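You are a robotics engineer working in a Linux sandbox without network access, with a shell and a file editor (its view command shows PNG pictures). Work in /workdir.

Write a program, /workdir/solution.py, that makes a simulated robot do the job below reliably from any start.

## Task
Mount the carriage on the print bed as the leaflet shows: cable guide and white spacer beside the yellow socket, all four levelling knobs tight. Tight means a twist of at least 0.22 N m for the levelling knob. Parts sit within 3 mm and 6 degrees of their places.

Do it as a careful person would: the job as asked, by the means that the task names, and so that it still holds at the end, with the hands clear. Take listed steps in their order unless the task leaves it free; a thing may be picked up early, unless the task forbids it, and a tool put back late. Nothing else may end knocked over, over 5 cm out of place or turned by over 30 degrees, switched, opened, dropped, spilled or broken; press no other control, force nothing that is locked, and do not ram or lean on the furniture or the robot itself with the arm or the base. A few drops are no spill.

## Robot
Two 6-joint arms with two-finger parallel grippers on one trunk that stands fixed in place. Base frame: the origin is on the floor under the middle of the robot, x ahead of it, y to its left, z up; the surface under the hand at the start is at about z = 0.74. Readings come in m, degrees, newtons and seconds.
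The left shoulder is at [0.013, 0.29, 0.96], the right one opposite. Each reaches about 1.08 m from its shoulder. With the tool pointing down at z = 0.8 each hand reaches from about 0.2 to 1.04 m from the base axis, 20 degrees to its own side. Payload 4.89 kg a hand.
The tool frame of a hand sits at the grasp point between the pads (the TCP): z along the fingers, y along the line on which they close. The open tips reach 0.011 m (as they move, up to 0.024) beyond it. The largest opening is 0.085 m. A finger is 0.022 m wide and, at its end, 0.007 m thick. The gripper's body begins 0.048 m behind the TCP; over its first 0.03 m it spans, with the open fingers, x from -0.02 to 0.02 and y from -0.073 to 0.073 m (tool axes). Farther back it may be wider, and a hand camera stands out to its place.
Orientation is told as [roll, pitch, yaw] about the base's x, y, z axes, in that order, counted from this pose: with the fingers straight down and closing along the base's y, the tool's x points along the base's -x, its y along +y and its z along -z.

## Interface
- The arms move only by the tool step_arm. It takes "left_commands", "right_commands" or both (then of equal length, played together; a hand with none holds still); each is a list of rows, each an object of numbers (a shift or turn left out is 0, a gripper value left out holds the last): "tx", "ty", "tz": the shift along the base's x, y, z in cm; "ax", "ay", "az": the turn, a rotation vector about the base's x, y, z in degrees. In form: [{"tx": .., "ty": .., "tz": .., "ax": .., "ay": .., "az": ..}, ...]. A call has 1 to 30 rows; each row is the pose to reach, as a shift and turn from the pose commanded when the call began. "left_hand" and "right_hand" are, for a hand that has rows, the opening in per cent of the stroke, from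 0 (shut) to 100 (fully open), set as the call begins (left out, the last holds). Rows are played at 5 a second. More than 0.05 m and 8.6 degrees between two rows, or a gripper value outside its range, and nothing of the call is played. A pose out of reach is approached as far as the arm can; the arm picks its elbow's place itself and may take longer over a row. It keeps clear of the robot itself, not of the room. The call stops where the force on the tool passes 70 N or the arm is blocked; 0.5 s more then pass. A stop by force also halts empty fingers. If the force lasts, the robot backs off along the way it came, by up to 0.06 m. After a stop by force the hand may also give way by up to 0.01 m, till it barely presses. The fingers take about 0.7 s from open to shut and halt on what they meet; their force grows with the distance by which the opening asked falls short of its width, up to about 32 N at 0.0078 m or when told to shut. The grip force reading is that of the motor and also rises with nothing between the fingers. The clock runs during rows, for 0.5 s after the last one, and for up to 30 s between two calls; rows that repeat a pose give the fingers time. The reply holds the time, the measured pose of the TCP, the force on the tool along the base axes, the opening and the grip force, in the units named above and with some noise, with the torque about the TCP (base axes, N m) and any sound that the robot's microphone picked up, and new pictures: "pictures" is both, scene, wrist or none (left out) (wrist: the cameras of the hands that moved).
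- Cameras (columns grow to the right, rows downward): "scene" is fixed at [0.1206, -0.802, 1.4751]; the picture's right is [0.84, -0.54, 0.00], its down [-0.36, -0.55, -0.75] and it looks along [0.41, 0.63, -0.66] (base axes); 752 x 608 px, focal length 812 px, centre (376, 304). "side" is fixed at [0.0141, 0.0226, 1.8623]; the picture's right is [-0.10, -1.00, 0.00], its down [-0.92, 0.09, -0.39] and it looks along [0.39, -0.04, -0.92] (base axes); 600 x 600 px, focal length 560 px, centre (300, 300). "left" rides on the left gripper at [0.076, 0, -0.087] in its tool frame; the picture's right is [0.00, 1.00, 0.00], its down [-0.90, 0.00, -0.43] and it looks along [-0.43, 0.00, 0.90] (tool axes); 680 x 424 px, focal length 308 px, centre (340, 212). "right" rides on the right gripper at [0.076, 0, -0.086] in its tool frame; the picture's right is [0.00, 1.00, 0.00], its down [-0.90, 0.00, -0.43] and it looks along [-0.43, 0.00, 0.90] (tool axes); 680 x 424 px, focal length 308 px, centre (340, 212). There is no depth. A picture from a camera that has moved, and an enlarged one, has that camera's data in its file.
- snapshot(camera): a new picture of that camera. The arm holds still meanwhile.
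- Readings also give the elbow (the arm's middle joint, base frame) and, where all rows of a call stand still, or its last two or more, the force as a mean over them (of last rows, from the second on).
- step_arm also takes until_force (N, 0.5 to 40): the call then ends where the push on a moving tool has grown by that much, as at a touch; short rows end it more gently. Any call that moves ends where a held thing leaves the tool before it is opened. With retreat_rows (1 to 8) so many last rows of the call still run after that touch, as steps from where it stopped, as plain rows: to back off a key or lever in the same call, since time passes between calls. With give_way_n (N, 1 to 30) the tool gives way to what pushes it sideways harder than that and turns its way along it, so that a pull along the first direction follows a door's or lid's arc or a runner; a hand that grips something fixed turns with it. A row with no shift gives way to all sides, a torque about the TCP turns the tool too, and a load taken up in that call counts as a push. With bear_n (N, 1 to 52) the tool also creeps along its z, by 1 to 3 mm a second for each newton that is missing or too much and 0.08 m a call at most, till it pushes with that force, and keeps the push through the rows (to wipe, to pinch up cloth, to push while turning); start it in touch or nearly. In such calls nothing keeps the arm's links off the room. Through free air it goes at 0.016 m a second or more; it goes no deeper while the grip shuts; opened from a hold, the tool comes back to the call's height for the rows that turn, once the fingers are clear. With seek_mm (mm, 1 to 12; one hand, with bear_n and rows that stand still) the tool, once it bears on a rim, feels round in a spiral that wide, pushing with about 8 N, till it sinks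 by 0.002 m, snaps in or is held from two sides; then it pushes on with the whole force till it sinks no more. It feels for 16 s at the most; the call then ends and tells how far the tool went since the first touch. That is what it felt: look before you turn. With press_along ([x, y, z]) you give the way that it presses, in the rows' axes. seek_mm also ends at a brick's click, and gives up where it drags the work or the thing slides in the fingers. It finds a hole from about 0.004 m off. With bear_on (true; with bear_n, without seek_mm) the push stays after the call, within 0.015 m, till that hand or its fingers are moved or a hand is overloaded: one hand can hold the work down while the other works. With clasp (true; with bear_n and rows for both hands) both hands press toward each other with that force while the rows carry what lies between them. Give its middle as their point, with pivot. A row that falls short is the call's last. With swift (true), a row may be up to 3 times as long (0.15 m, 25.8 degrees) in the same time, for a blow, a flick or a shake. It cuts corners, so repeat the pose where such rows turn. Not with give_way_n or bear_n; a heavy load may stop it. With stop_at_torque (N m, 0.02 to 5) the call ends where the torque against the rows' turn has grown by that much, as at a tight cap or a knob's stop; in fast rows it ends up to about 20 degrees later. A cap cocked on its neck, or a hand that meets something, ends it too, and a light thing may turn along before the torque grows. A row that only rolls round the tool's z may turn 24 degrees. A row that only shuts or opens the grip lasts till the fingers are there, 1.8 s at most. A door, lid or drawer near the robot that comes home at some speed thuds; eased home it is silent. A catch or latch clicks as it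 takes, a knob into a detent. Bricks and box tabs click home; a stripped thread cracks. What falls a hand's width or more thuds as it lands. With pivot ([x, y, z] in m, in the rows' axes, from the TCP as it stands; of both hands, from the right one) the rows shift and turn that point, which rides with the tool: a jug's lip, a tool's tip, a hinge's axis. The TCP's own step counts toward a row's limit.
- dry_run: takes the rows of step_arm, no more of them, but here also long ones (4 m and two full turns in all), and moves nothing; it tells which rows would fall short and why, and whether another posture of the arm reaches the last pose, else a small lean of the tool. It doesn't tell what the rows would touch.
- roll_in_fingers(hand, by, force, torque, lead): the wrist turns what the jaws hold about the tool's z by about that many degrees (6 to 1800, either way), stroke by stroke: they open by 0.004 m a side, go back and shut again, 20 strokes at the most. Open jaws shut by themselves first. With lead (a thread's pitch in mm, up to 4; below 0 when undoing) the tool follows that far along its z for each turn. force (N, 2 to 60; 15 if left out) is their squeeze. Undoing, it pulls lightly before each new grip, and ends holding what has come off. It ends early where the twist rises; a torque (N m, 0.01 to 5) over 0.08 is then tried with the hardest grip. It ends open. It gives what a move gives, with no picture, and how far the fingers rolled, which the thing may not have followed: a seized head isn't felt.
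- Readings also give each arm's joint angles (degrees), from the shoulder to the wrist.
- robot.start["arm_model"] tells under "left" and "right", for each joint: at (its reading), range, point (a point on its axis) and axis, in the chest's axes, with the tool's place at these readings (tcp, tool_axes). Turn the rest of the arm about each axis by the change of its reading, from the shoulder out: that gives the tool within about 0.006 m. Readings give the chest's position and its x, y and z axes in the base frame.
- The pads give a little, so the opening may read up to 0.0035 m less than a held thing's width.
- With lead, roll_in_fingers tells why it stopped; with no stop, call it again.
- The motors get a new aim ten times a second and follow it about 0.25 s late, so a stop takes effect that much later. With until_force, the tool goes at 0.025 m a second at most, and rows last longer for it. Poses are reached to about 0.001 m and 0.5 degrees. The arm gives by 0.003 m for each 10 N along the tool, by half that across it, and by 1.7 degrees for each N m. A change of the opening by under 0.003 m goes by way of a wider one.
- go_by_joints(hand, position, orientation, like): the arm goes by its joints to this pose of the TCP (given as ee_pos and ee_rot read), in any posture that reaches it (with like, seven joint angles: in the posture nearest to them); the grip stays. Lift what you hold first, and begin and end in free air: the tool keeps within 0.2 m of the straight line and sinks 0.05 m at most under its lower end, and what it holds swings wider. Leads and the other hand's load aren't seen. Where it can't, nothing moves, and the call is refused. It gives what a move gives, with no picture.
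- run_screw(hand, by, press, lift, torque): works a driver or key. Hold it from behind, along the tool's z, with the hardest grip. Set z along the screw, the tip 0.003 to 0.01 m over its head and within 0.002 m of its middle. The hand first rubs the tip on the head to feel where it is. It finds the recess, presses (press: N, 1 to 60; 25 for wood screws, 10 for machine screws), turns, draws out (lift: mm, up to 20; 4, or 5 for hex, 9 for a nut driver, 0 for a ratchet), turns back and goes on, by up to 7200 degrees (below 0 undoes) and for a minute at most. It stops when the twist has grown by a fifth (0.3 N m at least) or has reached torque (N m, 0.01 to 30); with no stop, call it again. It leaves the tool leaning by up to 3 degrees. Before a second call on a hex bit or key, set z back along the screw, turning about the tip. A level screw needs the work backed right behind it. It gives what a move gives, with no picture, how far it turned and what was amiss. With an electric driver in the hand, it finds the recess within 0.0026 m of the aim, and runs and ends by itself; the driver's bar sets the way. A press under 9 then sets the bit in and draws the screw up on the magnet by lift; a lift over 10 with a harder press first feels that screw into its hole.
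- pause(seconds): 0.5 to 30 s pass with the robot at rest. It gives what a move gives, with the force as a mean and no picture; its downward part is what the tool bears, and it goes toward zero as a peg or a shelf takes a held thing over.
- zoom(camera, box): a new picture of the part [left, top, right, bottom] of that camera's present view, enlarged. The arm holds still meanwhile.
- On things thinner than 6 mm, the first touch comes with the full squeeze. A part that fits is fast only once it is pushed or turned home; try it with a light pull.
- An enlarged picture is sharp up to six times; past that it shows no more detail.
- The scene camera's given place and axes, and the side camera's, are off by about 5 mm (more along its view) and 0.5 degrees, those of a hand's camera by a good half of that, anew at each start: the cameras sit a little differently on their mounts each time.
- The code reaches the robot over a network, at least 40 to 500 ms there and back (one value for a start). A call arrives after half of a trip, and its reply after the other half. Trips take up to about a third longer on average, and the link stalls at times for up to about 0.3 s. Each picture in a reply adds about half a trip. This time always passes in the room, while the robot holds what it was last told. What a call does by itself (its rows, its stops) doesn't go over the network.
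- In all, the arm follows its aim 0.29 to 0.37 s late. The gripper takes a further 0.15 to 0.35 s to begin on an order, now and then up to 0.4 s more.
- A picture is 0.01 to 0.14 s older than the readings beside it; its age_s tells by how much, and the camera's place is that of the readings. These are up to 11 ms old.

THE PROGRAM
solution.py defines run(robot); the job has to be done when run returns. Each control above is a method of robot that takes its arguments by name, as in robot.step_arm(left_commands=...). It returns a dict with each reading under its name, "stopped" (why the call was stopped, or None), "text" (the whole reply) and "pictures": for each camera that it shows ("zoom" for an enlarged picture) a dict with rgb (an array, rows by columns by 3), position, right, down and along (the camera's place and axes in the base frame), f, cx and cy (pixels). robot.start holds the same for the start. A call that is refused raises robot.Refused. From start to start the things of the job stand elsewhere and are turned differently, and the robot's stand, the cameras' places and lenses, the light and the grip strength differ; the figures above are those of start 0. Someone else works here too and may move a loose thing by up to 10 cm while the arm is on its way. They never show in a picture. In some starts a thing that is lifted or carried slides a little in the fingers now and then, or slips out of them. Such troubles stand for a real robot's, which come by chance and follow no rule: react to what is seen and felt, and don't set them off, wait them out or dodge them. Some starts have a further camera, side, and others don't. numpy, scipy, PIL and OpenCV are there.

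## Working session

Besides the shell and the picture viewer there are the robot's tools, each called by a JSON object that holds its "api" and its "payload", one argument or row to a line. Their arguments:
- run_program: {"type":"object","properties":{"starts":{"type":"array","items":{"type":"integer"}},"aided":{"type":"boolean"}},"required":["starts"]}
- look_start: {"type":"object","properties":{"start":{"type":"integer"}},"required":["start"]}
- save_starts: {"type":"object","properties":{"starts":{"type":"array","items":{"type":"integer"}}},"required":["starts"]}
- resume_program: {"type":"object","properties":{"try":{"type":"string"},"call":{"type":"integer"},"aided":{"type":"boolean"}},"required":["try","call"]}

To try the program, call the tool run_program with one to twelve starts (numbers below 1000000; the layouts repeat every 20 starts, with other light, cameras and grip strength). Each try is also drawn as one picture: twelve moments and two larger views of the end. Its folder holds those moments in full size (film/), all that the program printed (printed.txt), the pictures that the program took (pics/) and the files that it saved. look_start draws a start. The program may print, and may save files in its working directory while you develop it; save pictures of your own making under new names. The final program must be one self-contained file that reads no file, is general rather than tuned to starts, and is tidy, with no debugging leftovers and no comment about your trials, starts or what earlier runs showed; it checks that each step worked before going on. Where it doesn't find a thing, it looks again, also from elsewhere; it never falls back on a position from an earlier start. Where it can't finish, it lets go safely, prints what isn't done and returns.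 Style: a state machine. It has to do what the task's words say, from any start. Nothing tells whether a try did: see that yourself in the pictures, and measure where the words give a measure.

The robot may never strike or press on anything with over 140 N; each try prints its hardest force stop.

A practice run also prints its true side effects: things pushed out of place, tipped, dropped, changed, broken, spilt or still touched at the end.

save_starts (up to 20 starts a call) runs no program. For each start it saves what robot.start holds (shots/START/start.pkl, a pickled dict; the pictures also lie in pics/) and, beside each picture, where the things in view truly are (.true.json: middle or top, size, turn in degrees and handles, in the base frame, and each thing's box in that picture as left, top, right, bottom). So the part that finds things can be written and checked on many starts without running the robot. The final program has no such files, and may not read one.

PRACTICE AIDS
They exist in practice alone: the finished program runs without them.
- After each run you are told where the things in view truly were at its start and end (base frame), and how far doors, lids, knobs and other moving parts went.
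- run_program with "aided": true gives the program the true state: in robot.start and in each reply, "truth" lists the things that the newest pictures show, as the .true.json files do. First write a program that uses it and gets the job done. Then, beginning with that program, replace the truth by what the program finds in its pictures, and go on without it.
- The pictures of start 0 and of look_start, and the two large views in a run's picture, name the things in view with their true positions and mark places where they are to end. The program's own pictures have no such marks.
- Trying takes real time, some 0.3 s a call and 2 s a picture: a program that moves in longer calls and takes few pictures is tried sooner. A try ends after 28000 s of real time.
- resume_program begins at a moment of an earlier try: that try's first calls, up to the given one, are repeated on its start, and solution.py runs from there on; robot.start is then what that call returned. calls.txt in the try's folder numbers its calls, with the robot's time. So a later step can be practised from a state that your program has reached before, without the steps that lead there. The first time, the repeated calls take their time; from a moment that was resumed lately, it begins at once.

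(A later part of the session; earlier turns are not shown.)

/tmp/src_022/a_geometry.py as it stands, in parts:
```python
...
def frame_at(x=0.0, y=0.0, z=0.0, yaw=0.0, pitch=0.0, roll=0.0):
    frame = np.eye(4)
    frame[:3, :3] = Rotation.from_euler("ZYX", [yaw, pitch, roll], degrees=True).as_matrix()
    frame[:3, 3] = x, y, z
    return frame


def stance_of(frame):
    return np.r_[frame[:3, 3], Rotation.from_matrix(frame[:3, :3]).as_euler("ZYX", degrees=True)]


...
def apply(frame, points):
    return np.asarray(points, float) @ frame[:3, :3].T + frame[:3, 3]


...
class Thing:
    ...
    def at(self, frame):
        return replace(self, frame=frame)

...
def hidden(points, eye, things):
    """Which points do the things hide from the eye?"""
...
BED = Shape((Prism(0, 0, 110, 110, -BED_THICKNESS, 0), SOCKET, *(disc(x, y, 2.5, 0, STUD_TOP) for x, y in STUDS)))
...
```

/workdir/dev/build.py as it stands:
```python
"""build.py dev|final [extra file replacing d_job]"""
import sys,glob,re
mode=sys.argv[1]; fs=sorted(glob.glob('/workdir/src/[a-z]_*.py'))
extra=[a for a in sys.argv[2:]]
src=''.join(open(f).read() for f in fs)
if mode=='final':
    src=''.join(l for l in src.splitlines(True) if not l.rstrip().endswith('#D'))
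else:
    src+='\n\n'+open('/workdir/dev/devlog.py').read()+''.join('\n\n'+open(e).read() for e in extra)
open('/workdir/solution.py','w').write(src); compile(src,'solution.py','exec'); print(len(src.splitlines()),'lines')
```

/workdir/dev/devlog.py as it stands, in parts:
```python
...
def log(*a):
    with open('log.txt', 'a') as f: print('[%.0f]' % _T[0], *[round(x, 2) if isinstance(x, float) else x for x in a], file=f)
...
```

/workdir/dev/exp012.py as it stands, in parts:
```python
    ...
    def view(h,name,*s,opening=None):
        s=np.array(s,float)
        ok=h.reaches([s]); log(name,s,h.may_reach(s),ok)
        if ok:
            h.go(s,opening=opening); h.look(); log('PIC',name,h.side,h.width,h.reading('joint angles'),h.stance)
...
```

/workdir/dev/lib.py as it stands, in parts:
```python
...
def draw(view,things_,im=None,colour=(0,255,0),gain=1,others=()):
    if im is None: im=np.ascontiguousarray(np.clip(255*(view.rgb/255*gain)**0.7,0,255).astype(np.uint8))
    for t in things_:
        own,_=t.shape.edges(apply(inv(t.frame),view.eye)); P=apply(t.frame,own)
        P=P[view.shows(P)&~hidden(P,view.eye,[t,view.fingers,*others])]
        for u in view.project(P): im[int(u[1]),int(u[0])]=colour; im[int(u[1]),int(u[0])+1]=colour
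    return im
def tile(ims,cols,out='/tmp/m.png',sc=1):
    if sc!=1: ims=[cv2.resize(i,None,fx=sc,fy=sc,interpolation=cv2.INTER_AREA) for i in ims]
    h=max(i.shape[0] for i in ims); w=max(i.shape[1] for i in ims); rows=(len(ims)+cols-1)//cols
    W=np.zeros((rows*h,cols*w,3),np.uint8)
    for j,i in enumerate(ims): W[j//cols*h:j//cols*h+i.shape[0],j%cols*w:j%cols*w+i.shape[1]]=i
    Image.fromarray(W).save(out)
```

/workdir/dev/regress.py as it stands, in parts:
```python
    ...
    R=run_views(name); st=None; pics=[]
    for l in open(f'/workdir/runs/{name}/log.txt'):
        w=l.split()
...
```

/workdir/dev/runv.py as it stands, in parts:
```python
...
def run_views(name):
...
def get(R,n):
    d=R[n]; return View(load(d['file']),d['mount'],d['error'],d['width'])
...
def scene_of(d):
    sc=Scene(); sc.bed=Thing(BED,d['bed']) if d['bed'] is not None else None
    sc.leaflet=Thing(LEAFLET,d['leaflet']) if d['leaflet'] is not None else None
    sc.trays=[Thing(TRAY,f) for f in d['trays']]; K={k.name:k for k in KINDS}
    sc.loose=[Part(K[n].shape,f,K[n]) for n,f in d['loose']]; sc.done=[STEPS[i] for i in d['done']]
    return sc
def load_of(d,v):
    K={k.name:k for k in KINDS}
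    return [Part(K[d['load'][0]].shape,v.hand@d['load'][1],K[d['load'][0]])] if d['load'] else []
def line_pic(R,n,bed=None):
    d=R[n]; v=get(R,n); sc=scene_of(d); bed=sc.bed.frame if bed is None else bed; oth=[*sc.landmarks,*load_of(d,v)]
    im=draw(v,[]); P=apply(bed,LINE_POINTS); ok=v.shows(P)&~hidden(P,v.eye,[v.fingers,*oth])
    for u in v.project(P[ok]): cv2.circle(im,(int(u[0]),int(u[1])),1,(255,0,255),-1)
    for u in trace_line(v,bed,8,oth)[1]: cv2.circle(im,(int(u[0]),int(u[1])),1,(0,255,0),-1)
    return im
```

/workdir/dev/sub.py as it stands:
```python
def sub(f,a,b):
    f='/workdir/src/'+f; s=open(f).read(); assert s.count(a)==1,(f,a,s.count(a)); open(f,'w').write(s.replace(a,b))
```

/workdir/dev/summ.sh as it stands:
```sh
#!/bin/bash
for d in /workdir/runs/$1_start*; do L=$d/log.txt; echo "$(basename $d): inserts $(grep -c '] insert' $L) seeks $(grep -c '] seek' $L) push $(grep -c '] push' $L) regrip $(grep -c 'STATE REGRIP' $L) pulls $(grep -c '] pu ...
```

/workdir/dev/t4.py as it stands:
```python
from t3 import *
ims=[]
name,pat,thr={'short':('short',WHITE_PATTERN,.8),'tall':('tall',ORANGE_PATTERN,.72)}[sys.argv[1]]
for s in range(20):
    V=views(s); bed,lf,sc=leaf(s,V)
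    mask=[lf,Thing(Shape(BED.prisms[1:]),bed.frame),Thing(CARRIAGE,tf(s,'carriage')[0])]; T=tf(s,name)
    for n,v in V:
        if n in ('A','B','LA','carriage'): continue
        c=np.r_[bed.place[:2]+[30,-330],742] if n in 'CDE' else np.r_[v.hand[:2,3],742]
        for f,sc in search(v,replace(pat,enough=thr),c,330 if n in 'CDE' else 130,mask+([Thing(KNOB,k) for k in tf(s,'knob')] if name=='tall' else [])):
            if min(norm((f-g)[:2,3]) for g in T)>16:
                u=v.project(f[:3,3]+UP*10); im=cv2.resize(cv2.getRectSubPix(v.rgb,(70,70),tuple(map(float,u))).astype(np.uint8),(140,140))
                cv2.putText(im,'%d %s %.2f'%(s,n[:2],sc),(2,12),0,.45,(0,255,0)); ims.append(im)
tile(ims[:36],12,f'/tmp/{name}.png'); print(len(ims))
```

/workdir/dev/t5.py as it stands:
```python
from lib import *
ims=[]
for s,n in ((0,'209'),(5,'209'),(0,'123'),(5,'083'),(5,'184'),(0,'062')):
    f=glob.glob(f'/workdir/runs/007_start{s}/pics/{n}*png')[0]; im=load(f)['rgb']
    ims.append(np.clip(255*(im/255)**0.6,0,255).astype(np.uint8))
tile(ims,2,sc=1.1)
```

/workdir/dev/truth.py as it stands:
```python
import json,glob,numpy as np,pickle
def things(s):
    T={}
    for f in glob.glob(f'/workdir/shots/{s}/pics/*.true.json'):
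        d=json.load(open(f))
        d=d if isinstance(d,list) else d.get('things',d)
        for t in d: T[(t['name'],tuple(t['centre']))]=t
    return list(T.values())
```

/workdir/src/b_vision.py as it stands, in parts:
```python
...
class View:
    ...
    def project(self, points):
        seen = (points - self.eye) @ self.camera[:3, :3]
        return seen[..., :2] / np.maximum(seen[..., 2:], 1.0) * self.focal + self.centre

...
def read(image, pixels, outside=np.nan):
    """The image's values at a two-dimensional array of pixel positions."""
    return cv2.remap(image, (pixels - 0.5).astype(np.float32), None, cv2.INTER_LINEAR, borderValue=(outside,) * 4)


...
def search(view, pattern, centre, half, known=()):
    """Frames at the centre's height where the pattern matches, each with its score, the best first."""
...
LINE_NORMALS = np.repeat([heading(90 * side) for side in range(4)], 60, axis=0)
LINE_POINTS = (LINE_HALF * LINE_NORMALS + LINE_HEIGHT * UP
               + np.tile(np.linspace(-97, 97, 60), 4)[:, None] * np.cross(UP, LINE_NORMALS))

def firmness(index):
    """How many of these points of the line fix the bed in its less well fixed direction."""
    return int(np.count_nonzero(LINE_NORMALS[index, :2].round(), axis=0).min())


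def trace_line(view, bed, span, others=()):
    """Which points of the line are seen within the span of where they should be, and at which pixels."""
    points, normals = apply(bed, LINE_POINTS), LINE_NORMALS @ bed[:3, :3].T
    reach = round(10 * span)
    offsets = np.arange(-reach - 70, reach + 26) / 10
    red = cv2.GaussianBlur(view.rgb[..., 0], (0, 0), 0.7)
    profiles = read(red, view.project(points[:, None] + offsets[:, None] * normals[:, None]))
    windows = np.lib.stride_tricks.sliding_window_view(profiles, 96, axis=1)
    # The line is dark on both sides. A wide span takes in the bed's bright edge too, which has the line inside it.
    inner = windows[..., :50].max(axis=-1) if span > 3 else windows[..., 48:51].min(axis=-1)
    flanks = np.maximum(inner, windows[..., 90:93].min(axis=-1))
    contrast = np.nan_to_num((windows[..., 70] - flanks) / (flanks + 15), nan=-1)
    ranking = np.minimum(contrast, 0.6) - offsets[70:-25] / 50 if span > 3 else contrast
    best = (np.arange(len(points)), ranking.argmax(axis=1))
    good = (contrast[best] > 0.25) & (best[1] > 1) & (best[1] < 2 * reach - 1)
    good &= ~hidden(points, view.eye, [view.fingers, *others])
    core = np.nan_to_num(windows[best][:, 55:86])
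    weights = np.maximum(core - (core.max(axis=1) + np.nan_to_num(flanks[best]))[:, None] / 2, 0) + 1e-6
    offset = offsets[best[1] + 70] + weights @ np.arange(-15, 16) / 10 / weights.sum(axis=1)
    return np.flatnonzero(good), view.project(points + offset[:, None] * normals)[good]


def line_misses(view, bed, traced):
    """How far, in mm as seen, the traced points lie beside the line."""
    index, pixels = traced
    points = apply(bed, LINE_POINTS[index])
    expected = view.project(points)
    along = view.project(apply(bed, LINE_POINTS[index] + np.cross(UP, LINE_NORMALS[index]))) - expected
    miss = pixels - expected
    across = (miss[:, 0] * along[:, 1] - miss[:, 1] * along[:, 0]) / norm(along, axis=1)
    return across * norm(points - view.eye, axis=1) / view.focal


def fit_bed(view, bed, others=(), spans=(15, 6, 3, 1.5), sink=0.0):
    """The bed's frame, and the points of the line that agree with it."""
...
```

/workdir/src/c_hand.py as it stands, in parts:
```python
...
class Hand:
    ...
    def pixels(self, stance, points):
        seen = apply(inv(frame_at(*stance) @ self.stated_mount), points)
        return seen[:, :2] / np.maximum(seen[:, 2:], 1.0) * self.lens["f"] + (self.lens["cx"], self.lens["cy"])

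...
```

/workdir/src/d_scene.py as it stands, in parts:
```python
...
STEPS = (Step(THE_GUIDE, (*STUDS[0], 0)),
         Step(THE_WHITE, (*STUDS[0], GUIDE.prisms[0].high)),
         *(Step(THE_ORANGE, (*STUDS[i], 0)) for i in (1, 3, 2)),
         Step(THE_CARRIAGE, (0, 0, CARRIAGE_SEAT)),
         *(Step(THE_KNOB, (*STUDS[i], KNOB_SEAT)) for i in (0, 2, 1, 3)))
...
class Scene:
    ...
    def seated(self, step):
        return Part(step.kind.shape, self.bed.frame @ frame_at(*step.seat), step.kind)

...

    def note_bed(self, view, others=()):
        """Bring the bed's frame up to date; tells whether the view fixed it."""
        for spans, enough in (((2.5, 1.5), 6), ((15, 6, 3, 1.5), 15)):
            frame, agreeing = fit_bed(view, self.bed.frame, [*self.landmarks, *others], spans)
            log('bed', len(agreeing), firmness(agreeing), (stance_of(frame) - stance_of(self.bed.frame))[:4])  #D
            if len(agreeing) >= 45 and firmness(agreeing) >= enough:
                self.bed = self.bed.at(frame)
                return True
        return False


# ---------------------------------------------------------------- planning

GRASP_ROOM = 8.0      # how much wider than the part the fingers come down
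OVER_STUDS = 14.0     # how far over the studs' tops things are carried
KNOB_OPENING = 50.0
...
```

```bash
cd /workdir; dev/summ.sh 023 | cut -c1-200; for s in 22 23 26 29 32 39 44; do grep -h -B2 'Trouble in GRASP' runs/023_start$s/log.txt | grep still; done; grep -n -B14 -A3 'Trouble in TIGHTEN' runs/023_start29/log.txt | grep -v -e dry -e trays | cut -c1-190;  grep -n -B22 -A14 'Trouble in CHECK' runs/023_start30/log.txt | grep -v -e dry -e trays | cut -c1-190
```

```text
023_start22: inserts 11 seeks 2 push 1 regrip 0 pulls 5 minplace 0.0 minstill 0.01 stops 0 [98] Trouble in GRASP: the cable guide is not where it was;
023_start23: inserts 10 seeks 2 push 1 regrip 0 pulls 5 minplace 0.02 minstill 0.0 stops 0 [170] Trouble in GRASP: the orange spacer is not where it was;
023_start26: inserts 11 seeks 1 push 2 regrip 0 pulls 5 minplace 0.07 minstill 0.01 stops 0 [491] Trouble in GRASP: the levelling knob is not where it was;
023_start27: inserts 10 seeks 3 push 0 regrip 0 pulls 6 minplace 0.33 minstill 0.39 stops 0 
023_start29: inserts 10 seeks 0 push 0 regrip 0 pulls 5 minplace 0.04 minstill -0.0 stops 0 [132] Trouble in GRASP: the white spacer is not where it was;[1043] Trouble in TIGHTEN: the levelling knob a
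023_start30: inserts 10 seeks 4 push 0 regrip 0 pulls 5 minplace 0.13 minstill 0.31 stops 0 [329] Trouble in CHECK: the orange spacer at (80, -80) mm on the bed is not in its place;
023_start32: inserts 10 seeks 1 push 1 regrip 0 pulls 5 minplace 0.01 minstill -0.0 stops 0 [806] Trouble in GRASP: the levelling knob is not where it was;
023_start34: inserts 12 seeks 5 push 1 regrip 0 pulls 5 minplace 0.29 minstill 0.39 stops 0 
023_start35: inserts 11 seeks 2 push 1 regrip 0 pulls 6 minplace 0.32 minstill 0.38 stops 0 
023_start39: inserts 10 seeks 0 push 0 regrip 0 pulls 5 minplace 0.03 minstill -0.0 stops 0 [382] Trouble in GRASP: the levelling knob is not where it was;
023_start41: inserts 10 seeks 3 push 0 regrip 0 pulls 5 minplace 0.33 minstill 0.4 stops 0 
023_start44: inserts 10 seeks 2 push 0 regrip 0 pulls 4 minplace 0.02 minstill 0.02 stops 0 [165] Trouble in GRASP: the orange spacer is not where it was;
[98] still there [-0.07  0.28  0.  ] 0.01
[170] still there [ 1.13 -1.33  0.  ] 0.0
[491] still there [-0.86  2.16  0.  ] 0.01
[132] still there [ 0.28 -0.93  0.  ] -0.0
[806] still there [-0.26  0.41  0.  ] -0.0
[382] still there [0.01 0.33 0.  ] -0.0
[165] still there [ 0.61 -1.18  0.  ] 0.02
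483-[980] stroke 1437.1 False [321.  218.6 795.6 -86.9   0.1   0.1] 39.3 [ 0.1 -0.4 -0.5] [0.   0.   0.04]
484-[989] stroke 1724.9 False [320.9 218.9 796.3 -87.4  -0.1   0. ] 40.1 [-2.7 -0.7  1. ] [-0.01 -0.03  0.03]
485-[998] stroke 2012.6 False [320.9 219.2 795.6 -87.1   0.1   0.2] 38.9 [-0.4  0.9  0.1] [-0.02  0.    0.03]
486-[1007]    >> stopped in row 14 (right hand): the torque grew by the amount asked
487-[1007] stroke 2180.2 True [321.3 218.7 794.5  32.8   0.    0.1] 40.0 [3.2 2.4 0.7] [-0.01 -0.09  0.  ]
488-[1034] pull 3 [0.06 0.13 0.13 0.06 0.24 0.23 0.22 0.32 0.02 0.25 0.32 0.62] 39.1 36.3 [1.8 4.3 0.1]
489-[1036] viewpoints [41, 0, 3, 25, 13, 18]
490-[1040] PIC 100 right [319.3 217.1 848.9 136.2   0.3   0. ] 50.0
491-[1040] bed 31 15 [-1.01  0.88  0.   -0.63]
492-[1040] bed 43 1 [ 1.8  -3.66  0.   -0.6 ]
493-[1043] PIC 101 right [291.7 244.3 860.5 137.1   0.3   0. ] 50.0
494-[1043] bed 58 26 [-0.69  0.58  0.   -0.64]
495-[1043] PIC 102 right [291.7 244.3 860.5 137.1   0.3   0. ] 50.0
496-[1043] in place the levelling knob at (-80, -80) mm on the bed [ 3.8  -0.06  0.   -0.  ] 0.38
497:[1043] Trouble in TIGHTEN: the levelling knob at (-80, -80) mm on the bed has not gone down
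498-[1043] STATE RECOVER the levelling knob at (-80, -80) mm on the bed
499-[1046] STATE FIND_BED the levelling knob at (-80, -80) mm on the bed
500-[1053] PIC 103 right [ 500.1  -99.7 1130.    -0.1   20.    -0.2] 84.8
179-[292] shut 15.6 [ 0.3   0.33  1.1   0.   -0.2   0.2 ] 32.9
180-[292] STATE CARRY the orange spacer at (80, -80) mm on the bed
181-[292] viewpoints [47, 30, 67, 60, 64]
182-[300] PIC 39 right [487.6 147.2 829.    2.2  19.9   0. ] 15.1
183-[300] bed 125 35 [-0.32 -0.19  0.   -0.02]
184-[300] PIC 40 right [487.6 147.2 829.    2.2  19.9   0. ] 15.1
185-[300] load [ -6.1   0.  -26.  -20. ] steady [ 1.  -0.1 -0.1 -0.2] 0.3 slid [-1.6  0.4  3.6 -0.6] 0.34 TRUE-was [-0.2  0.4  0.3] 2
186-[300] STATE INSERT the orange spacer at (80, -80) mm on the bed
187-[305] settle 1 0.37
188-[307]    >> stopped in row 5 (right hand): touch
189-[307] insert [485.5  147.13 778.54   1.91  20.18  -0.05] 22.1 0 left 35.06 of 39.7 off [ 0.22 -1.21 35.02] [0.1 0.9 0.2]
190-[324]    >> the right tool went since the first touch: [-0.0025, -0.005, -0.0003] | stopped in row 3 (right hand): it sank and bears again, or is held from two sides
191-[324] seek [-1.9  -5.23 -0.74 -1.41 -0.18 -0.45]
192-[325] STATE CHECK the orange spacer at (80, -80) mm on the bed
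193-[327] PIC 41 right [482.1 141.5 833.4   0.5  19.9  -0.5] 22.2
194-[327] bed 75 32 [ 1.59 -1.09  0.   -0.48]
195-[327] PIC 42 right [482.1 141.5 833.4   0.5  19.9  -0.5] 22.2
196-[327] in place the orange spacer at (80, -80) mm on the bed [ 1.19  1.68  0.   -0.  ] 0.15
197-[329] PIC 43 right [480.5 141.  871.6   0.5  19.9  -0.5] 22.2
198-[329] bed 63 31 [0.18 0.38 0.   0.09]
199-[329] PIC 44 right [480.5 141.  871.6   0.5  19.9  -0.5] 22.2
200-[329] in place the orange spacer at (80, -80) mm on the bed [1.09 1.08 0.   0.  ] 0.13
201:[329] Trouble in CHECK: the orange spacer at (80, -80) mm on the bed is not in its place
202-[329] STATE RECOVER the orange spacer at (80, -80) mm on the bed
203-[332] STATE FIND_BED the orange spacer at (80, -80) mm on the bed
204-[337] PIC 45 right [ 505.6  -98.9 1131.2    0.    19.9   -0.3] 85.1
205-[337] bed pattern [390.66  61.22 746.76   1.22   0.     0.  ] 0.98
206-[337] STATE FIND_LEAFLET the orange spacer at (80, -80) mm on the bed
207-[340] PIC 46 right [ 430.5   31.6 1100.6    0.1  -12.2    0.4] 85.1
208-[340] leaflet [539.41 106.07 739.76  -1.62 -63.    -0.  ] 1.0
209-[340] STATE MEASURE_BED the orange spacer at (80, -80) mm on the bed
210-[342] PIC 47 right [ 419.    59.5 1000.4   -0.     8.     0. ] 85.1
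211-[342] bed found [392.4   59.26 746.76  91.55   0.     0.  ] 215 95
212-[342] STATE RECHECK the orange spacer at (80, -80) mm on the bed
213-[342] PIC 48 right [ 419.    59.5 1000.4   -0.     8.     0. ] 85.1
214-[342] in place the orange spacer at (80, -80) mm on the bed [0.54 0.04 0.   0.  ] 0.32
215-[342] STATE CHOOSE the carriage at (0, 0) mm on the bed
```

```bash
cd /workdir; sed -n '500,540p' runs/023_start29/log.txt | grep -v -e dry -e trays | cut -c1-170; cat > /tmp/t1.py <<'EOF'
from runv import *
R=run_views('023_start29')
ims=[line_pic(R,100),line_pic(R,101)]
d=R[102]; v=get(R,102); sc=scene_of(d)
ims.append(draw(v,[sc.seated(STEPS[-1])]))
print(stance_of(sc.bed.frame),[ (t['name'],t['centre'],t.get('turn',t.get('yaw'))) for t in d['truth'] if 'bed' in t['name'] or 'knob' in t['name']])
R=run_views('023_start30')
for n in (42,):
    d=R[n]; v=get(R,n); sc=scene_of(d); ims.append(draw(v,[sc.seated(STEPS[4])]))
    print(stance_of(sc.bed.frame),sc.seated(STEPS[4]).place,[ (t['name'],t['centre']) for t in d['truth']])
tile(ims,2)
EOF
dev/py /tmp/t1.py
```

```text
[1053] PIC 103 right [ 500.1  -99.7 1130.    -0.1   20.    -0.2] 84.8
[1053] bed pattern [387.22 132.96 746.71  83.46   0.     0.  ] 0.9
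[1053] STATE FIND_LEAFLET the levelling knob at (-80, -80) mm on the bed
[1056] PIC 104 right [ 425.6  105.  1101.6    0.   -12.1    0. ] 84.8
[1056] leaflet [614.04 238.04 739.71  14.2  -63.     0.  ] 1.0
[1056] STATE MEASURE_BED the levelling knob at (-80, -80) mm on the bed
[1059] PIC 105 right [418.3 130.9 997.8  -0.    8.    0. ] 84.8
[1059] bed found [390.31 127.09 746.71 -97.2    0.     0.  ] 160 73
[1059] STATE RECHECK the levelling knob at (-80, -80) mm on the bed
[1059] STATE CHOOSE the levelling knob at (-80, -80) mm on the bed
[1059] STATE TIGHTEN the levelling knob at (-80, -80) mm on the bed
[1059] viewpoints [82, 84, 60, 37, 60, 39]
[1063] PIC 106 right [418.3 130.9 997.8  -0.    8.    0. ] 84.8
[1063] bed 87 36 [-0.08  0.04  0.    0.01]
[1063] sweep [320.87 216.51 794.86 200.55   0.     0.  ] -87.45
[1078] settle 4 0.32
[1083]    >> stopped in row 7 (right hand): the torque grew by the amount asked
[1083] stroke 120.0 True [321.  216.8 799.7 199.3   0.1   0.1] 38.7 [ 1.2  0.6 -0.8] [-0.01  0.02 -0.19]
[1093] pull 3 [0.47 0.48 0.68] 39.1 36.4 [ 1.3  1.4 -0.4]
[1094] viewpoints [23, 0, 12, 39, 46, 19]
[1098] PIC 107 right [321.5 216.  853.8 183.3   0.    0.1] 49.9
[1098] bed 62 1 [ 0.93 -0.27  0.   -0.2 ]
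[1098] bed 62 1 [ 0.95 -0.27  0.   -0.2 ]
[1100] PIC 108 right [279.9 214.2 865.3 183.3   0.    0.1] 49.9
[1100] bed 82 39 [-0.23 -0.1   0.   -0.16]
[1100] PIC 109 right [279.9 214.2 865.3 183.3   0.    0.1] 49.9
[1100] in place the levelling knob at (-80, -80) mm on the bed [-0.25 -0.16  0.    0.  ] 0.34
[1100] STATE CHOOSE None
[1100] STATE INSPECT None
[1109] PIC 110 right [420.8 126.9 999.6   0.4   8.2   0. ] 85.1
[1109] bed 160 73 [0.4  0.07 0.   0.05]
[1109] in place the carriage at (0, 0) mm on the bed [-0.72 -0.49  0.   -0.21] 0.47
[1109] in place the levelling knob at (-80, 80) mm on the bed [-0.22  0.1   0.    0.  ] 0.34
[1109] in place the levelling knob at (80, -80) mm on the bed [0. 0. 0. 0.] 0.4
[1109] in place the levelling knob at (80, 80) mm on the bed [0.13 0.21 0.   0.  ] 0.35
[1109] in place the levelling knob at (-80, -80) mm on the bed [-0.1  -0.02  0.    0.  ] 0.36
[1109] STATE WITHDRAW None
[390.93 131.28 746.71 -97.21   0.     0.  ] [('heated print bed', [0.39, 0.127, 0.761], -97.0), ('bed carriage', [0.39, 0.128, 0.776], -97.0), ('levelling knob', [0.301, 0.058, 0.776], -4.0), ('levelling knob', [0.321, 0.217, 0.776], -175.0), ('levelling knob', [0.48, 0.197, 0.776], -108.0), ('levelling knob', [0.46, 0.038, 0.776], 80.0), ('print bed parts tray', [0.389, 0.412, 0.746], -91.0), ('print bed leaflet', [0.707, 0.262, 0.873], -76.0), ('print bed fittings tray', [0.421, -0.137, 0.746], -90.0)]
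[396.09  62.78 746.76  91.46   0.     0.  ] [474.03 144.79 746.76] [('heated print bed', [0.392, 0.059, 0.761]), ('cable guide', [0.302, -0.023, 0.754]), ('short spacer', [0.314, -0.023, 0.757]), ('tall spacer', [0.309, 0.136, 0.756]), ('tall spacer', [0.474, -0.018, 0.756]), ('tall spacer', [0.469, 0.141, 0.756]), ('bed carriage', [0.367, 0.382, 0.755]), ('levelling knob', [0.281, -0.142, 0.751]), ('levelling knob', [0.282, -0.212, 0.751]), ('levelling knob', [0.356, -0.141, 0.751]), ('levelling knob', [0.352, -0.195, 0.751]), ('print bed leaflet', [0.635, 0.102, 0.873]), ('print bed parts tray', [0.367, 0.382, 0.746]), ('print bed fittings tray', [0.352, -0.216, 0.746])]
```

View /tmp/m.png

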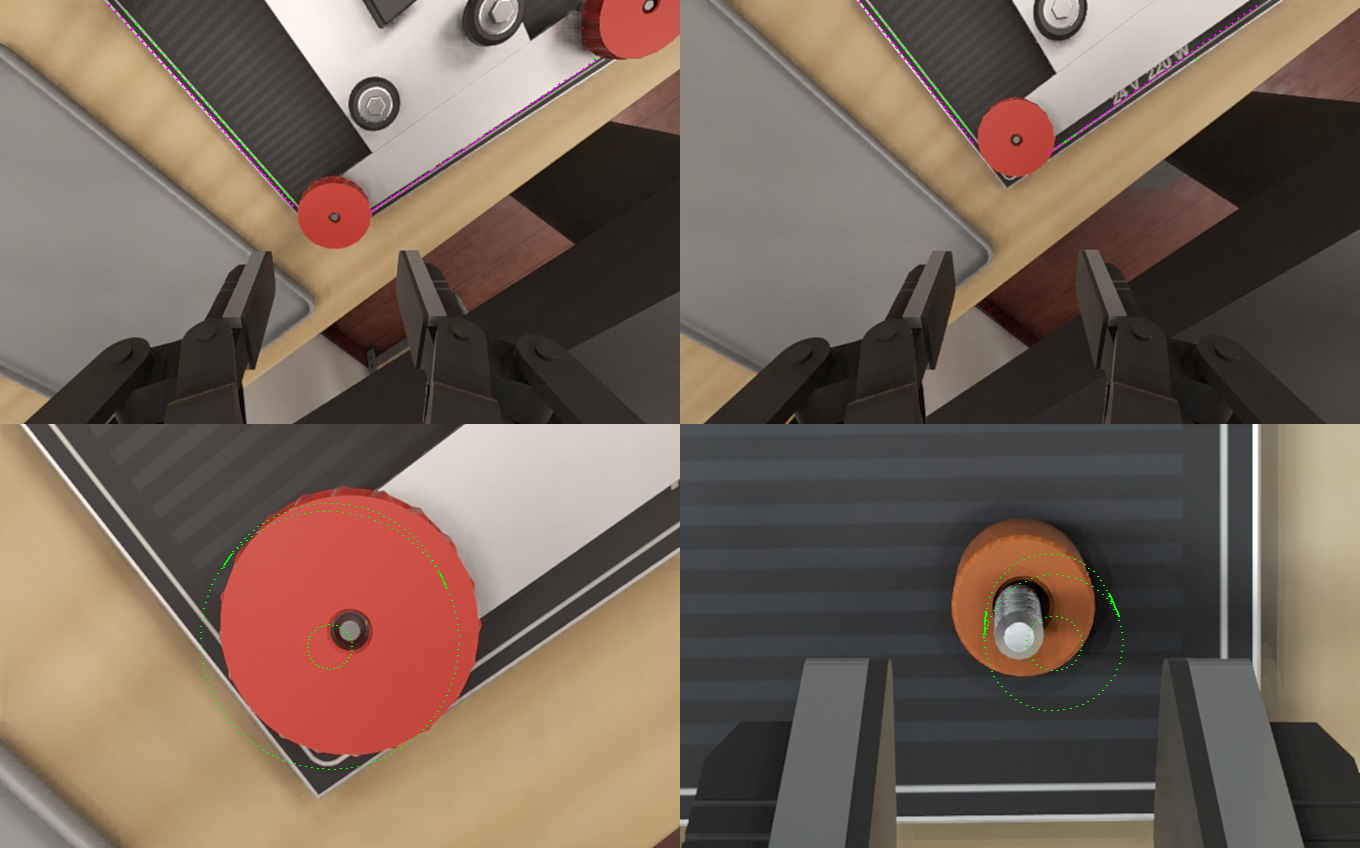

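```bash
cd /workdir; cat > /tmp/t2.py <<'EOF'
import re,glob,numpy as np
np.set_printoptions(precision=2,suppress=True,linewidth=200)
seqs=[]
for f in sorted(glob.glob('/workdir/runs/02[0-3]_*/log.txt')):
    prev=0
    for l in open(f):
        m=re.search(r'\] pull (\d) \[(.*?)\] (\S+) (\S+)',l)
        if m:
            s=np.array(m.group(2).split(),float)
            if prev==0: seqs.append((f.split('/')[-2],s,int(m.group(1)),float(m.group(4))))
            prev=0 if m.group(1)=='3' else 1
print(len(seqs))
res=np.concatenate([np.diff(s,2)/6**.5 for _,s,_,_ in seqs if len(s)>4]); print('sd',res.std(),'mad',1.48*np.median(abs(res)),'q99',np.quantile(abs(res),.99))
# curve aligned at the end
for k in range(1,10): print(-k, round(np.mean([s[-k] for _,s,p,_ in seqs if len(s)>=k and p==3]),3),end='; ')
print()
est=[]
for n,s,p,g in seqs:
    if p==3 and len(s)>=5:
        t=s[-7:]; w=np.arange(len(t))[::-1]; est.append((np.mean(t+0.033*w),n,s,g))
for e in sorted(est,key=lambda e:e[0])[:6]: print(round(e[0],3),*e[1:])
print('short',[(n,s) for n,s,p,g in seqs if len(s)<5])
EOF
python /tmp/t2.py
```

```text
104
sd 0.05022759876286467 mad 0.04229452289205624 q99 0.15848198635807137
-1 0.395; -2 0.351; -3 0.306; -4 0.239; -5 0.205; -6 0.183; -7 0.153; -8 0.131; -9 0.102; 
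0.298 022_start24 [0.09 0.09 0.17 0.13 0.32 0.29 0.3 ] 27.9
0.303 023_start44 [0.1  0.08 0.11 0.07 0.08 0.13 0.22 0.3  0.32 0.31] 23.8
0.305 023_start30 [0.08 0.12 0.09 0.14 0.31 0.32 0.38] 31.0
0.306 022_start25 [0.08 0.05 0.14 0.13 0.12 0.12 0.18 0.29 0.3  0.31] 40.3
0.316 023_start44 [0.09 0.1  0.1  0.18 0.15 0.17 0.17 0.15 0.11 0.32 0.29 0.31] 23.9
0.318 022_start33 [0.11 0.01 0.11 0.08 0.11 0.16 0.24 0.31 0.34 0.29] 31.5
short [('023_start29', array([0.47, 0.48, 0.68]))]
```

```bash
cd /workdir; cat > /tmp/t3.py <<'EOF'
from runv import *
import lib,random
lib.log=lambda *a:None
old=lib.trace_line
src=open('/workdir/src/b_vision.py').read()
a=src.index('def trace_line'); b=src.index('def firmness') if src.index('def firmness')>a else src.index('def line_misses')
new_src=src[a:b].replace('''    ranking = ''','''    contrast[stands_out(windows[..., 18:31].max(axis=-1), np.maximum(windows[..., :3].min(axis=-1), windows[..., 48:51].min(axis=-1))) > 0.25] = -1
    ranking = ''').replace('def trace_line','def stands_out(bright, dark):\n    return np.nan_to_num((bright - dark) / (dark + 15), nan=-1)\ndef trace_new')
exec(new_src,lib.__dict__)
random.seed(int(sys.argv[1]))
stats={'old':[], 'new':[]}
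for name in sys.argv[2:]:
    R=run_views(name); L=open(f'/workdir/runs/{name}/log.txt').read().split('\n'); pics=[]
    for i,l in enumerate(L[:-1]):
        w=l.split(); w2=L[i+1].split()
        if len(w)>2 and w[1]=='PIC' and len(w2)>3 and w2[1]=='bed' and w2[2].isdigit() and int(w2[2])>=45 and int(w2[3])>=6: pics.append(int(w[2]))
    for n in random.sample(pics,10):
        d=R[n]; v=get(R,n); d2=R.get(n+1)
        if not d2: continue
        ref=d2['bed']; oth=load_of(d,v)
        row=[]
        for key,fn in (('old',old),('new',lib.trace_new)):
            lib.trace_line=fn; out=[]
            for sh in ((0,0),(4,0),(-4,0),(0,4),(0,-4)):
                sc=scene_of(d); sc.bed=Thing(BED,ref@frame_at(*sh))
                ok=sc.note_bed(v,oth); e=norm((sc.bed.frame-ref)[:2,3])
                out.append('-' if not ok else 'ok' if e<1.2 else 'BAD')
            stats[key].append(out); row.append(' '.join(out))
        if row[0]!=row[1] or 'BAD' in row[1]: print(name,n,' | '.join(row),flush=True)
for k,s in stats.items():
    s=np.array(s); print(k,len(s),'zero',{x:int((s[:,0]==x).sum()) for x in('ok','-','BAD')},'shifted',{x:int((s[:,1:]==x).sum()) for x in('ok','-','BAD')})
EOF
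(timeout 550 dev/py /tmp/t3.py 1 023_start29 023_start30 023_start22 023_start35 > /tmp/o1.txt 2>&1 &); timeout 550 dev/py /tmp/t3.py 2 023_start34 023_start27 022_start38 022_start24 > /tmp/o2.txt 2>&1; sleep 10; tail -n 14 /tmp/o1.txt /tmp/o2.txt
```

```text
==> /tmp/o1.txt <==
023_start22 45 ok ok BAD ok BAD | ok ok ok ok BAD
023_start22 85 ok BAD ok ok BAD | ok BAD ok ok BAD
023_start22 33 ok ok BAD ok ok | ok ok ok ok ok
023_start35 43 ok BAD ok ok ok | ok ok ok ok ok
023_start35 15 ok ok BAD BAD ok | ok ok BAD BAD ok
023_start35 93 ok ok BAD ok ok | ok ok ok ok ok
023_start35 91 ok ok BAD ok ok | ok ok ok ok ok
023_start35 80 ok BAD ok BAD ok | ok ok ok BAD ok
023_start35 73 ok ok ok ok BAD | ok ok ok ok BAD
023_start35 89 ok ok BAD ok ok | ok ok ok ok ok
023_start35 62 ok ok BAD BAD ok | ok ok ok BAD ok
023_start35 31 ok BAD ok BAD ok | ok ok ok BAD ok
old 38 zero {'ok': 38, '-': 0, 'BAD': 0} shifted {'ok': 84, '-': 17, 'BAD': 51}
new 38 zero {'ok': 38, '-': 0, 'BAD': 0} shifted {'ok': 114, '-': 17, 'BAD': 21}

==> /tmp/o2.txt <==
022_start38 39 ok BAD ok ok BAD | ok ok ok ok BAD
022_start38 17 ok ok BAD BAD ok | ok ok ok ok ok
022_start38 15 ok ok BAD BAD ok | ok ok ok ok ok
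022_start24 56 ok ok ok ok BAD | ok ok ok ok BAD
022_start24 43 ok ok ok ok BAD | ok ok ok ok BAD
022_start24 58 ok ok ok ok BAD | ok ok ok ok BAD
022_start24 60 ok BAD BAD ok BAD | ok BAD ok ok ok
022_start24 68 ok ok - BAD - | ok ok ok - -
022_start24 29 ok BAD ok ok ok | ok ok ok ok ok
022_start24 69 ok ok ok BAD ok | ok ok ok ok ok
022_start24 86 ok BAD ok - - | ok ok ok - -
022_start24 35 ok ok BAD ok BAD | ok ok ok ok BAD
old 38 zero {'ok': 38, '-': 0, 'BAD': 0} shifted {'ok': 90, '-': 9, 'BAD': 53}
new 38 zero {'ok': 38, '-': 0, 'BAD': 0} shifted {'ok': 121, '-': 13, 'BAD': 18}
```

```bash
cd /workdir; python - <<'EOF'
s=open('/tmp/t3.py').read()
s=s.replace("stats={'old':[], 'new':[]}","""
def note_best(self,view,others=()):
    fits=[]
    for spans,enough,doubt in (((2.5,1.5),6,0),((6,3,1.5),10,3),((15,6,3,1.5),15,6)):
        frame,ag=fit_bed(view,self.bed.frame,[*self.landmarks,*others],spans)
        fits.append((len(ag)+firmness(ag)-doubt,len(ag)>=45 and firmness(ag)>=enough,frame))
    _,ok,frame=max(fits,key=lambda f:f[0])
    if ok: self.bed=self.bed.at(frame)
    return ok
Scene.note_bed=note_best
stats={'old':[], 'new':[]}""")
open('/tmp/t4.py','w').write(s)
EOF
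(timeout 570 dev/py /tmp/t4.py 1 023_start29 023_start30 023_start22 023_start35 > /tmp/o1.txt 2>&1 &); timeout 570 dev/py /tmp/t4.py 2 023_start34 023_start27 022_start38 022_start24 > /tmp/o2.txt 2>&1; sleep 5; tail -n 14 /tmp/o1.txt /tmp/o2.txt
```

```text
==> /tmp/o1.txt <==
023_start29 47 ok BAD ok ok ok | ok ok ok ok ok
023_start29 77 ok ok ok ok BAD | ok ok ok ok ok
023_start30 73 ok ok BAD - ok | ok ok ok - ok
023_start30 86 ok ok ok BAD ok | ok ok ok ok ok
023_start30 15 ok ok ok BAD ok | ok ok ok ok ok
023_start30 70 ok ok ok BAD ok | ok ok ok ok ok
023_start22 100 ok ok ok ok BAD | ok ok ok ok BAD
023_start22 47 ok ok ok ok BAD | ok ok ok ok BAD
023_start22 45 ok ok ok ok BAD | ok ok ok ok BAD
023_start22 85 ok ok ok ok BAD | ok ok ok ok ok
023_start35 80 ok ok ok BAD ok | ok ok ok ok ok
023_start35 62 ok ok ok BAD ok | ok ok ok ok ok
old 38 zero {'ok': 38, '-': 0, 'BAD': 0} shifted {'ok': 124, '-': 14, 'BAD': 14}
new 38 zero {'ok': 38, '-': 0, 'BAD': 0} shifted {'ok': 133, '-': 14, 'BAD': 5}

==> /tmp/o2.txt <==
022_start38 91 ok ok ok ok BAD | ok ok ok ok BAD
022_start38 87 ok ok ok ok BAD | ok ok ok ok BAD
022_start38 71 ok ok ok ok BAD | ok ok ok ok BAD
022_start38 60 ok BAD BAD BAD ok | ok BAD BAD BAD ok
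022_start38 73 ok ok ok ok BAD | ok ok ok ok BAD
022_start38 65 ok ok ok BAD ok | ok ok ok ok ok
022_start38 39 ok ok ok ok BAD | ok ok ok ok ok
022_start24 56 ok ok ok ok BAD | ok ok ok ok BAD
022_start24 58 ok ok ok ok BAD | ok ok ok ok ok
022_start24 68 ok ok BAD BAD - | ok ok ok - -
022_start24 69 ok ok ok BAD ok | ok ok ok ok ok
022_start24 35 ok ok ok ok BAD | ok ok ok ok BAD
old 38 zero {'ok': 38, '-': 0, 'BAD': 0} shifted {'ok': 120, '-': 5, 'BAD': 27}
new 38 zero {'ok': 38, '-': 0, 'BAD': 0} shifted {'ok': 137, '-': 6, 'BAD': 9}
```

```bash
cd /workdir; python - <<'EOF'
s=open('/tmp/t4.py').read()
s=s[:s.index("stats={'old'")]+'''
lib.trace_line=lib.trace_new
ims=[]
for name,n,sh in [('022_start38',91,(0,-4)),('022_start24',35,(0,-4)),('023_start22',45,(0,-4)),('022_start38',60,(4,0))]:
    R=run_views(name); d=R[n]; v=get(R,n); ref=R[n+1]['bed']; sc=scene_of(d); oth=[*sc.landmarks,*load_of(d,v)]
    im=draw(v,[])
    for spans,col in (((2.5,1.5),(255,0,255)),((6,3,1.5),(0,255,255)),((15,6,3,1.5),(0,255,0))):
        frame,ag=fit_bed(v,ref@frame_at(*sh),oth,spans)
        print(name,n,spans,len(ag),firmness(ag),stance_of(inv(ref)@frame)[:4],np.bincount(ag//60,minlength=4))
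        if spans[0]<3:
            for u in v.project(apply(frame,LINE_POINTS[ag])): cv2.circle(im,(int(u[0]),int(u[1])),1,col,-1)
    frame,ag=fit_bed(v,ref,oth,(2.5,1.5)); print('   ref',len(ag),np.bincount(ag//60,minlength=4))
    ims.append(im)
tile(ims,2)
'''
open('/tmp/t5.py','w').write(s)
EOF
dev/py /tmp/t5.py 1
```

```text
022_start38 91 (2.5, 1.5) 149 57 [ 0.   -3.88  0.    0.  ] [42  0 50 57]
022_start38 91 (6, 3, 1.5) 144 51 [ 0. -0.  0.  0.] [42  0 51 51]
022_start38 91 (15, 6, 3, 1.5) 144 51 [ 0. -0.  0.  0.] [42  0 51 51]
   ref 144 [42  0 51 51]
022_start24 35 (2.5, 1.5) 126 50 [ 0.   -3.91  0.    0.  ] [51  0 25 50]
022_start24 35 (6, 3, 1.5) 126 53 [-0.  0.  0. -0.] [49  2 24 51]
022_start24 35 (15, 6, 3, 1.5) 126 53 [-0.  0.  0. -0.] [49  2 24 51]
   ref 126 [49  2 24 51]
023_start22 45 (2.5, 1.5) 129 59 [ 0.01 -3.96  0.   -0.02] [52  0 18 59]
023_start22 45 (6, 3, 1.5) 121 51 [ 0. -0.  0.  0.] [52  0 18 51]
023_start22 45 (15, 6, 3, 1.5) 121 51 [-0. -0.  0.  0.] [52  0 18 51]
   ref 121 [52  0 18 51]
022_start38 60 (2.5, 1.5) 32 0 [ 3.99  0.01  0.   -0.01] [ 0 32  0  0]
022_start38 60 (6, 3, 1.5) 70 10 [-0.   4.2  0.   0. ] [ 0 10 60  0]
022_start38 60 (15, 6, 3, 1.5) 70 10 [-0.   4.2  0.   0. ] [ 0 10 60  0]
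   ref 90 [ 0 32 58  0]
```

View /tmp/m.png

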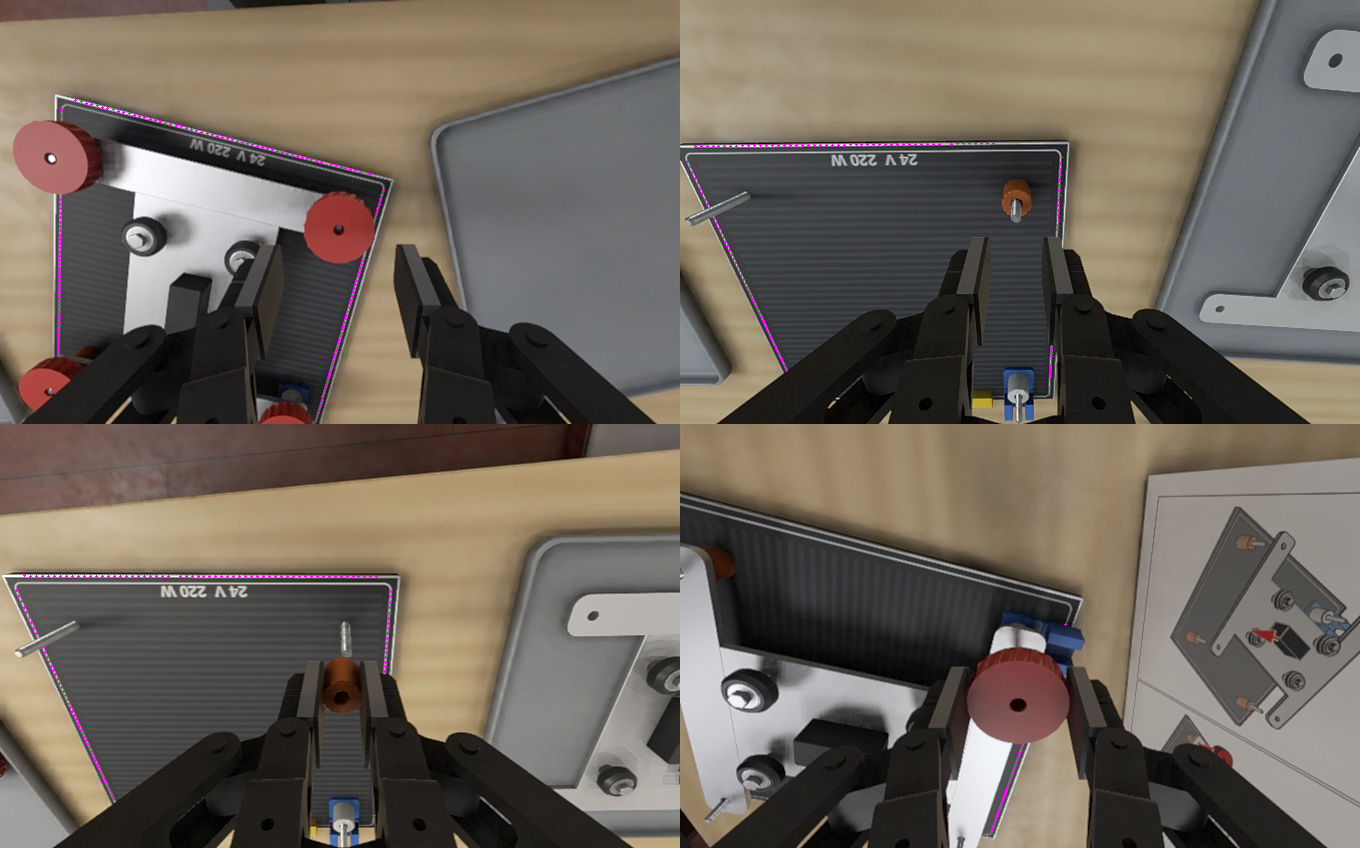

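```bash
cd /workdir; sed -i 's/windows\[..., 18:31\].max(axis=-1), np.maximum(windows\[..., :3\]/windows[..., 24:37].max(axis=-1), np.maximum(windows[..., :13]/' /tmp/t3.py /tmp/t4.py
sed -i "s/for key,fn in (('old',old),('new',lib.trace_new)):/for key,fn in (('new',lib.trace_new),):/; s/stats={'old':\[\], 'new':\[\]}/stats={'new':[]}/; s/if row\[0\]!=row\[1\] or 'BAD' in row\[1\]/if 'BAD' in row[0] or row[0][0]=='-'/" /tmp/t3.py /tmp/t4.py
A="023_start29 023_start30 023_start22 023_start35 023_start34 023_start27 022_start38 022_start24"
(timeout 570 dev/py /tmp/t3.py 1 $A > /tmp/o1.txt 2>&1 &); timeout 570 dev/py /tmp/t4.py 1 $A > /tmp/o2.txt 2>&1; sleep 5; tail -n 22 /tmp/o1.txt /tmp/o2.txt
```

```text
==> /tmp/o1.txt <==
023_start29 99 ok ok BAD ok BAD
023_start29 97 ok ok BAD ok BAD
023_start29 77 ok ok ok ok BAD
023_start30 15 ok ok ok BAD ok
023_start22 100 ok ok ok ok BAD
023_start22 47 ok ok ok ok BAD
023_start22 45 ok ok ok ok BAD
023_start22 85 ok ok ok ok BAD
023_start35 15 ok ok BAD ok ok
023_start27 35 ok ok ok BAD ok
023_start27 92 ok ok ok ok BAD
023_start27 73 ok ok ok ok BAD
022_start38 87 ok ok ok ok BAD
022_start38 41 ok ok ok ok BAD
022_start38 54 ok ok ok ok BAD
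022_start38 64 ok ok BAD BAD ok
022_start38 33 ok ok ok ok BAD
022_start24 95 ok ok ok ok BAD
022_start24 93 ok ok BAD ok BAD
022_start24 35 ok ok BAD ok BAD
new 77 zero {'ok': 77, '-': 0, 'BAD': 0} shifted {'ok': 254, '-': 29, 'BAD': 25}

==> /tmp/o2.txt <==
022_start38 64 ok ok BAD ok ok
new 77 zero {'ok': 77, '-': 0, 'BAD': 0} shifted {'ok': 280, '-': 27, 'BAD': 1}
```

```bash
cd /workdir; cat > /tmp/e8.py <<'EOF'
from sub import sub
s=open('/workdir/src/b_vision.py').read()
a=s.index('def trace_line'); b=s.index('def line_misses')
sub('b_vision.py',s[a:b],'''def contrast_of(bright, ground):
    return np.nan_to_num((bright - ground) / (ground + 15), nan=-1)


def trace_line(view, bed, span, others=()):
    """Which points of the line are seen within the span of where they should be, and at which pixels."""
    points, normals = apply(bed, LINE_POINTS), LINE_NORMALS @ bed[:3, :3].T
    reach = round(10 * span)
    offsets = np.arange(-reach - 70, reach + 26) / 10
    red = cv2.GaussianBlur(view.rgb[..., 0], (0, 0), 0.7)
    profiles = read(red, view.project(points[:, None] + offsets[:, None] * normals[:, None]))
    # Each window runs, in tenths of a mm, from 7 mm inside a place where the line may be to 2.5 mm outside it.
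    windows = np.lib.stride_tricks.sliding_window_view(profiles, 96, axis=1)
    inside, outside = windows[..., 48:51].min(axis=-1), windows[..., 90:93].min(axis=-1)
    flanks = np.maximum(windows[..., :50].max(axis=-1) if span > 3 else inside, outside)
    contrast = contrast_of(windows[..., 70], flanks)
    # The bed's bright edge looks like the line, but has the line 4 mm inside it.
    twin = contrast_of(windows[..., 24:37].max(axis=-1), np.maximum(windows[..., :13].min(axis=-1), inside))
    contrast[twin > 0.25] = -1
    ranking = np.minimum(contrast, 0.6) - offsets[70:-25] / 50 if span > 3 else contrast
    best = (np.arange(len(points)), ranking.argmax(axis=1))
    good = (contrast[best] > 0.25) & (best[1] > 1) & (best[1] < 2 * reach - 1)
    good &= ~hidden(points, view.eye, [view.fingers, *others])
    core = np.nan_to_num(windows[best][:, 55:86])
    weights = np.maximum(core - (core.max(axis=1) + np.nan_to_num(flanks[best]))[:, None] / 2, 0) + 1e-6
    offset = offsets[best[1] + 70] + weights @ np.arange(-15, 16) / 10 / weights.sum(axis=1)
    return np.flatnonzero(good), view.project(points + offset[:, None] * normals)[good]


''')
s=open('/workdir/src/d_scene.py').read()
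a=s.index('    def note_bed'); b=s.index('# ---------------------------------------------------------------- planning')
sub('d_scene.py',s[a:b],'''    def note_bed(self, view, others=()):
        """Bring the bed's frame up to date; tells whether the view fixed it. A wider search needs more proof."""
        fits = []
        for spans, doubt in (((2.5, 1.5), 0), ((6, 3, 1.5), 4), ((15, 6, 3, 1.5), 9)):
            frame, agreeing = fit_bed(view, self.bed.frame, [*self.landmarks, *others], spans)
            firm = firmness(agreeing) - doubt
            fits.append((frame, len(agreeing) + firm, len(agreeing) >= 45 and firm >= 6))
        frame, _, is_fixed = max(fits, key=fit_quality)
        log('bed', [fit[1] for fit in fits], is_fixed, (stance_of(frame) - stance_of(self.bed.frame))[:4])  #D
        if is_fixed:
            self.bed = self.bed.at(frame)
        return is_fixed


''')
EOF
dev/py /tmp/e8.py; python dev/build.py dev
```

```text
1674 lines
```

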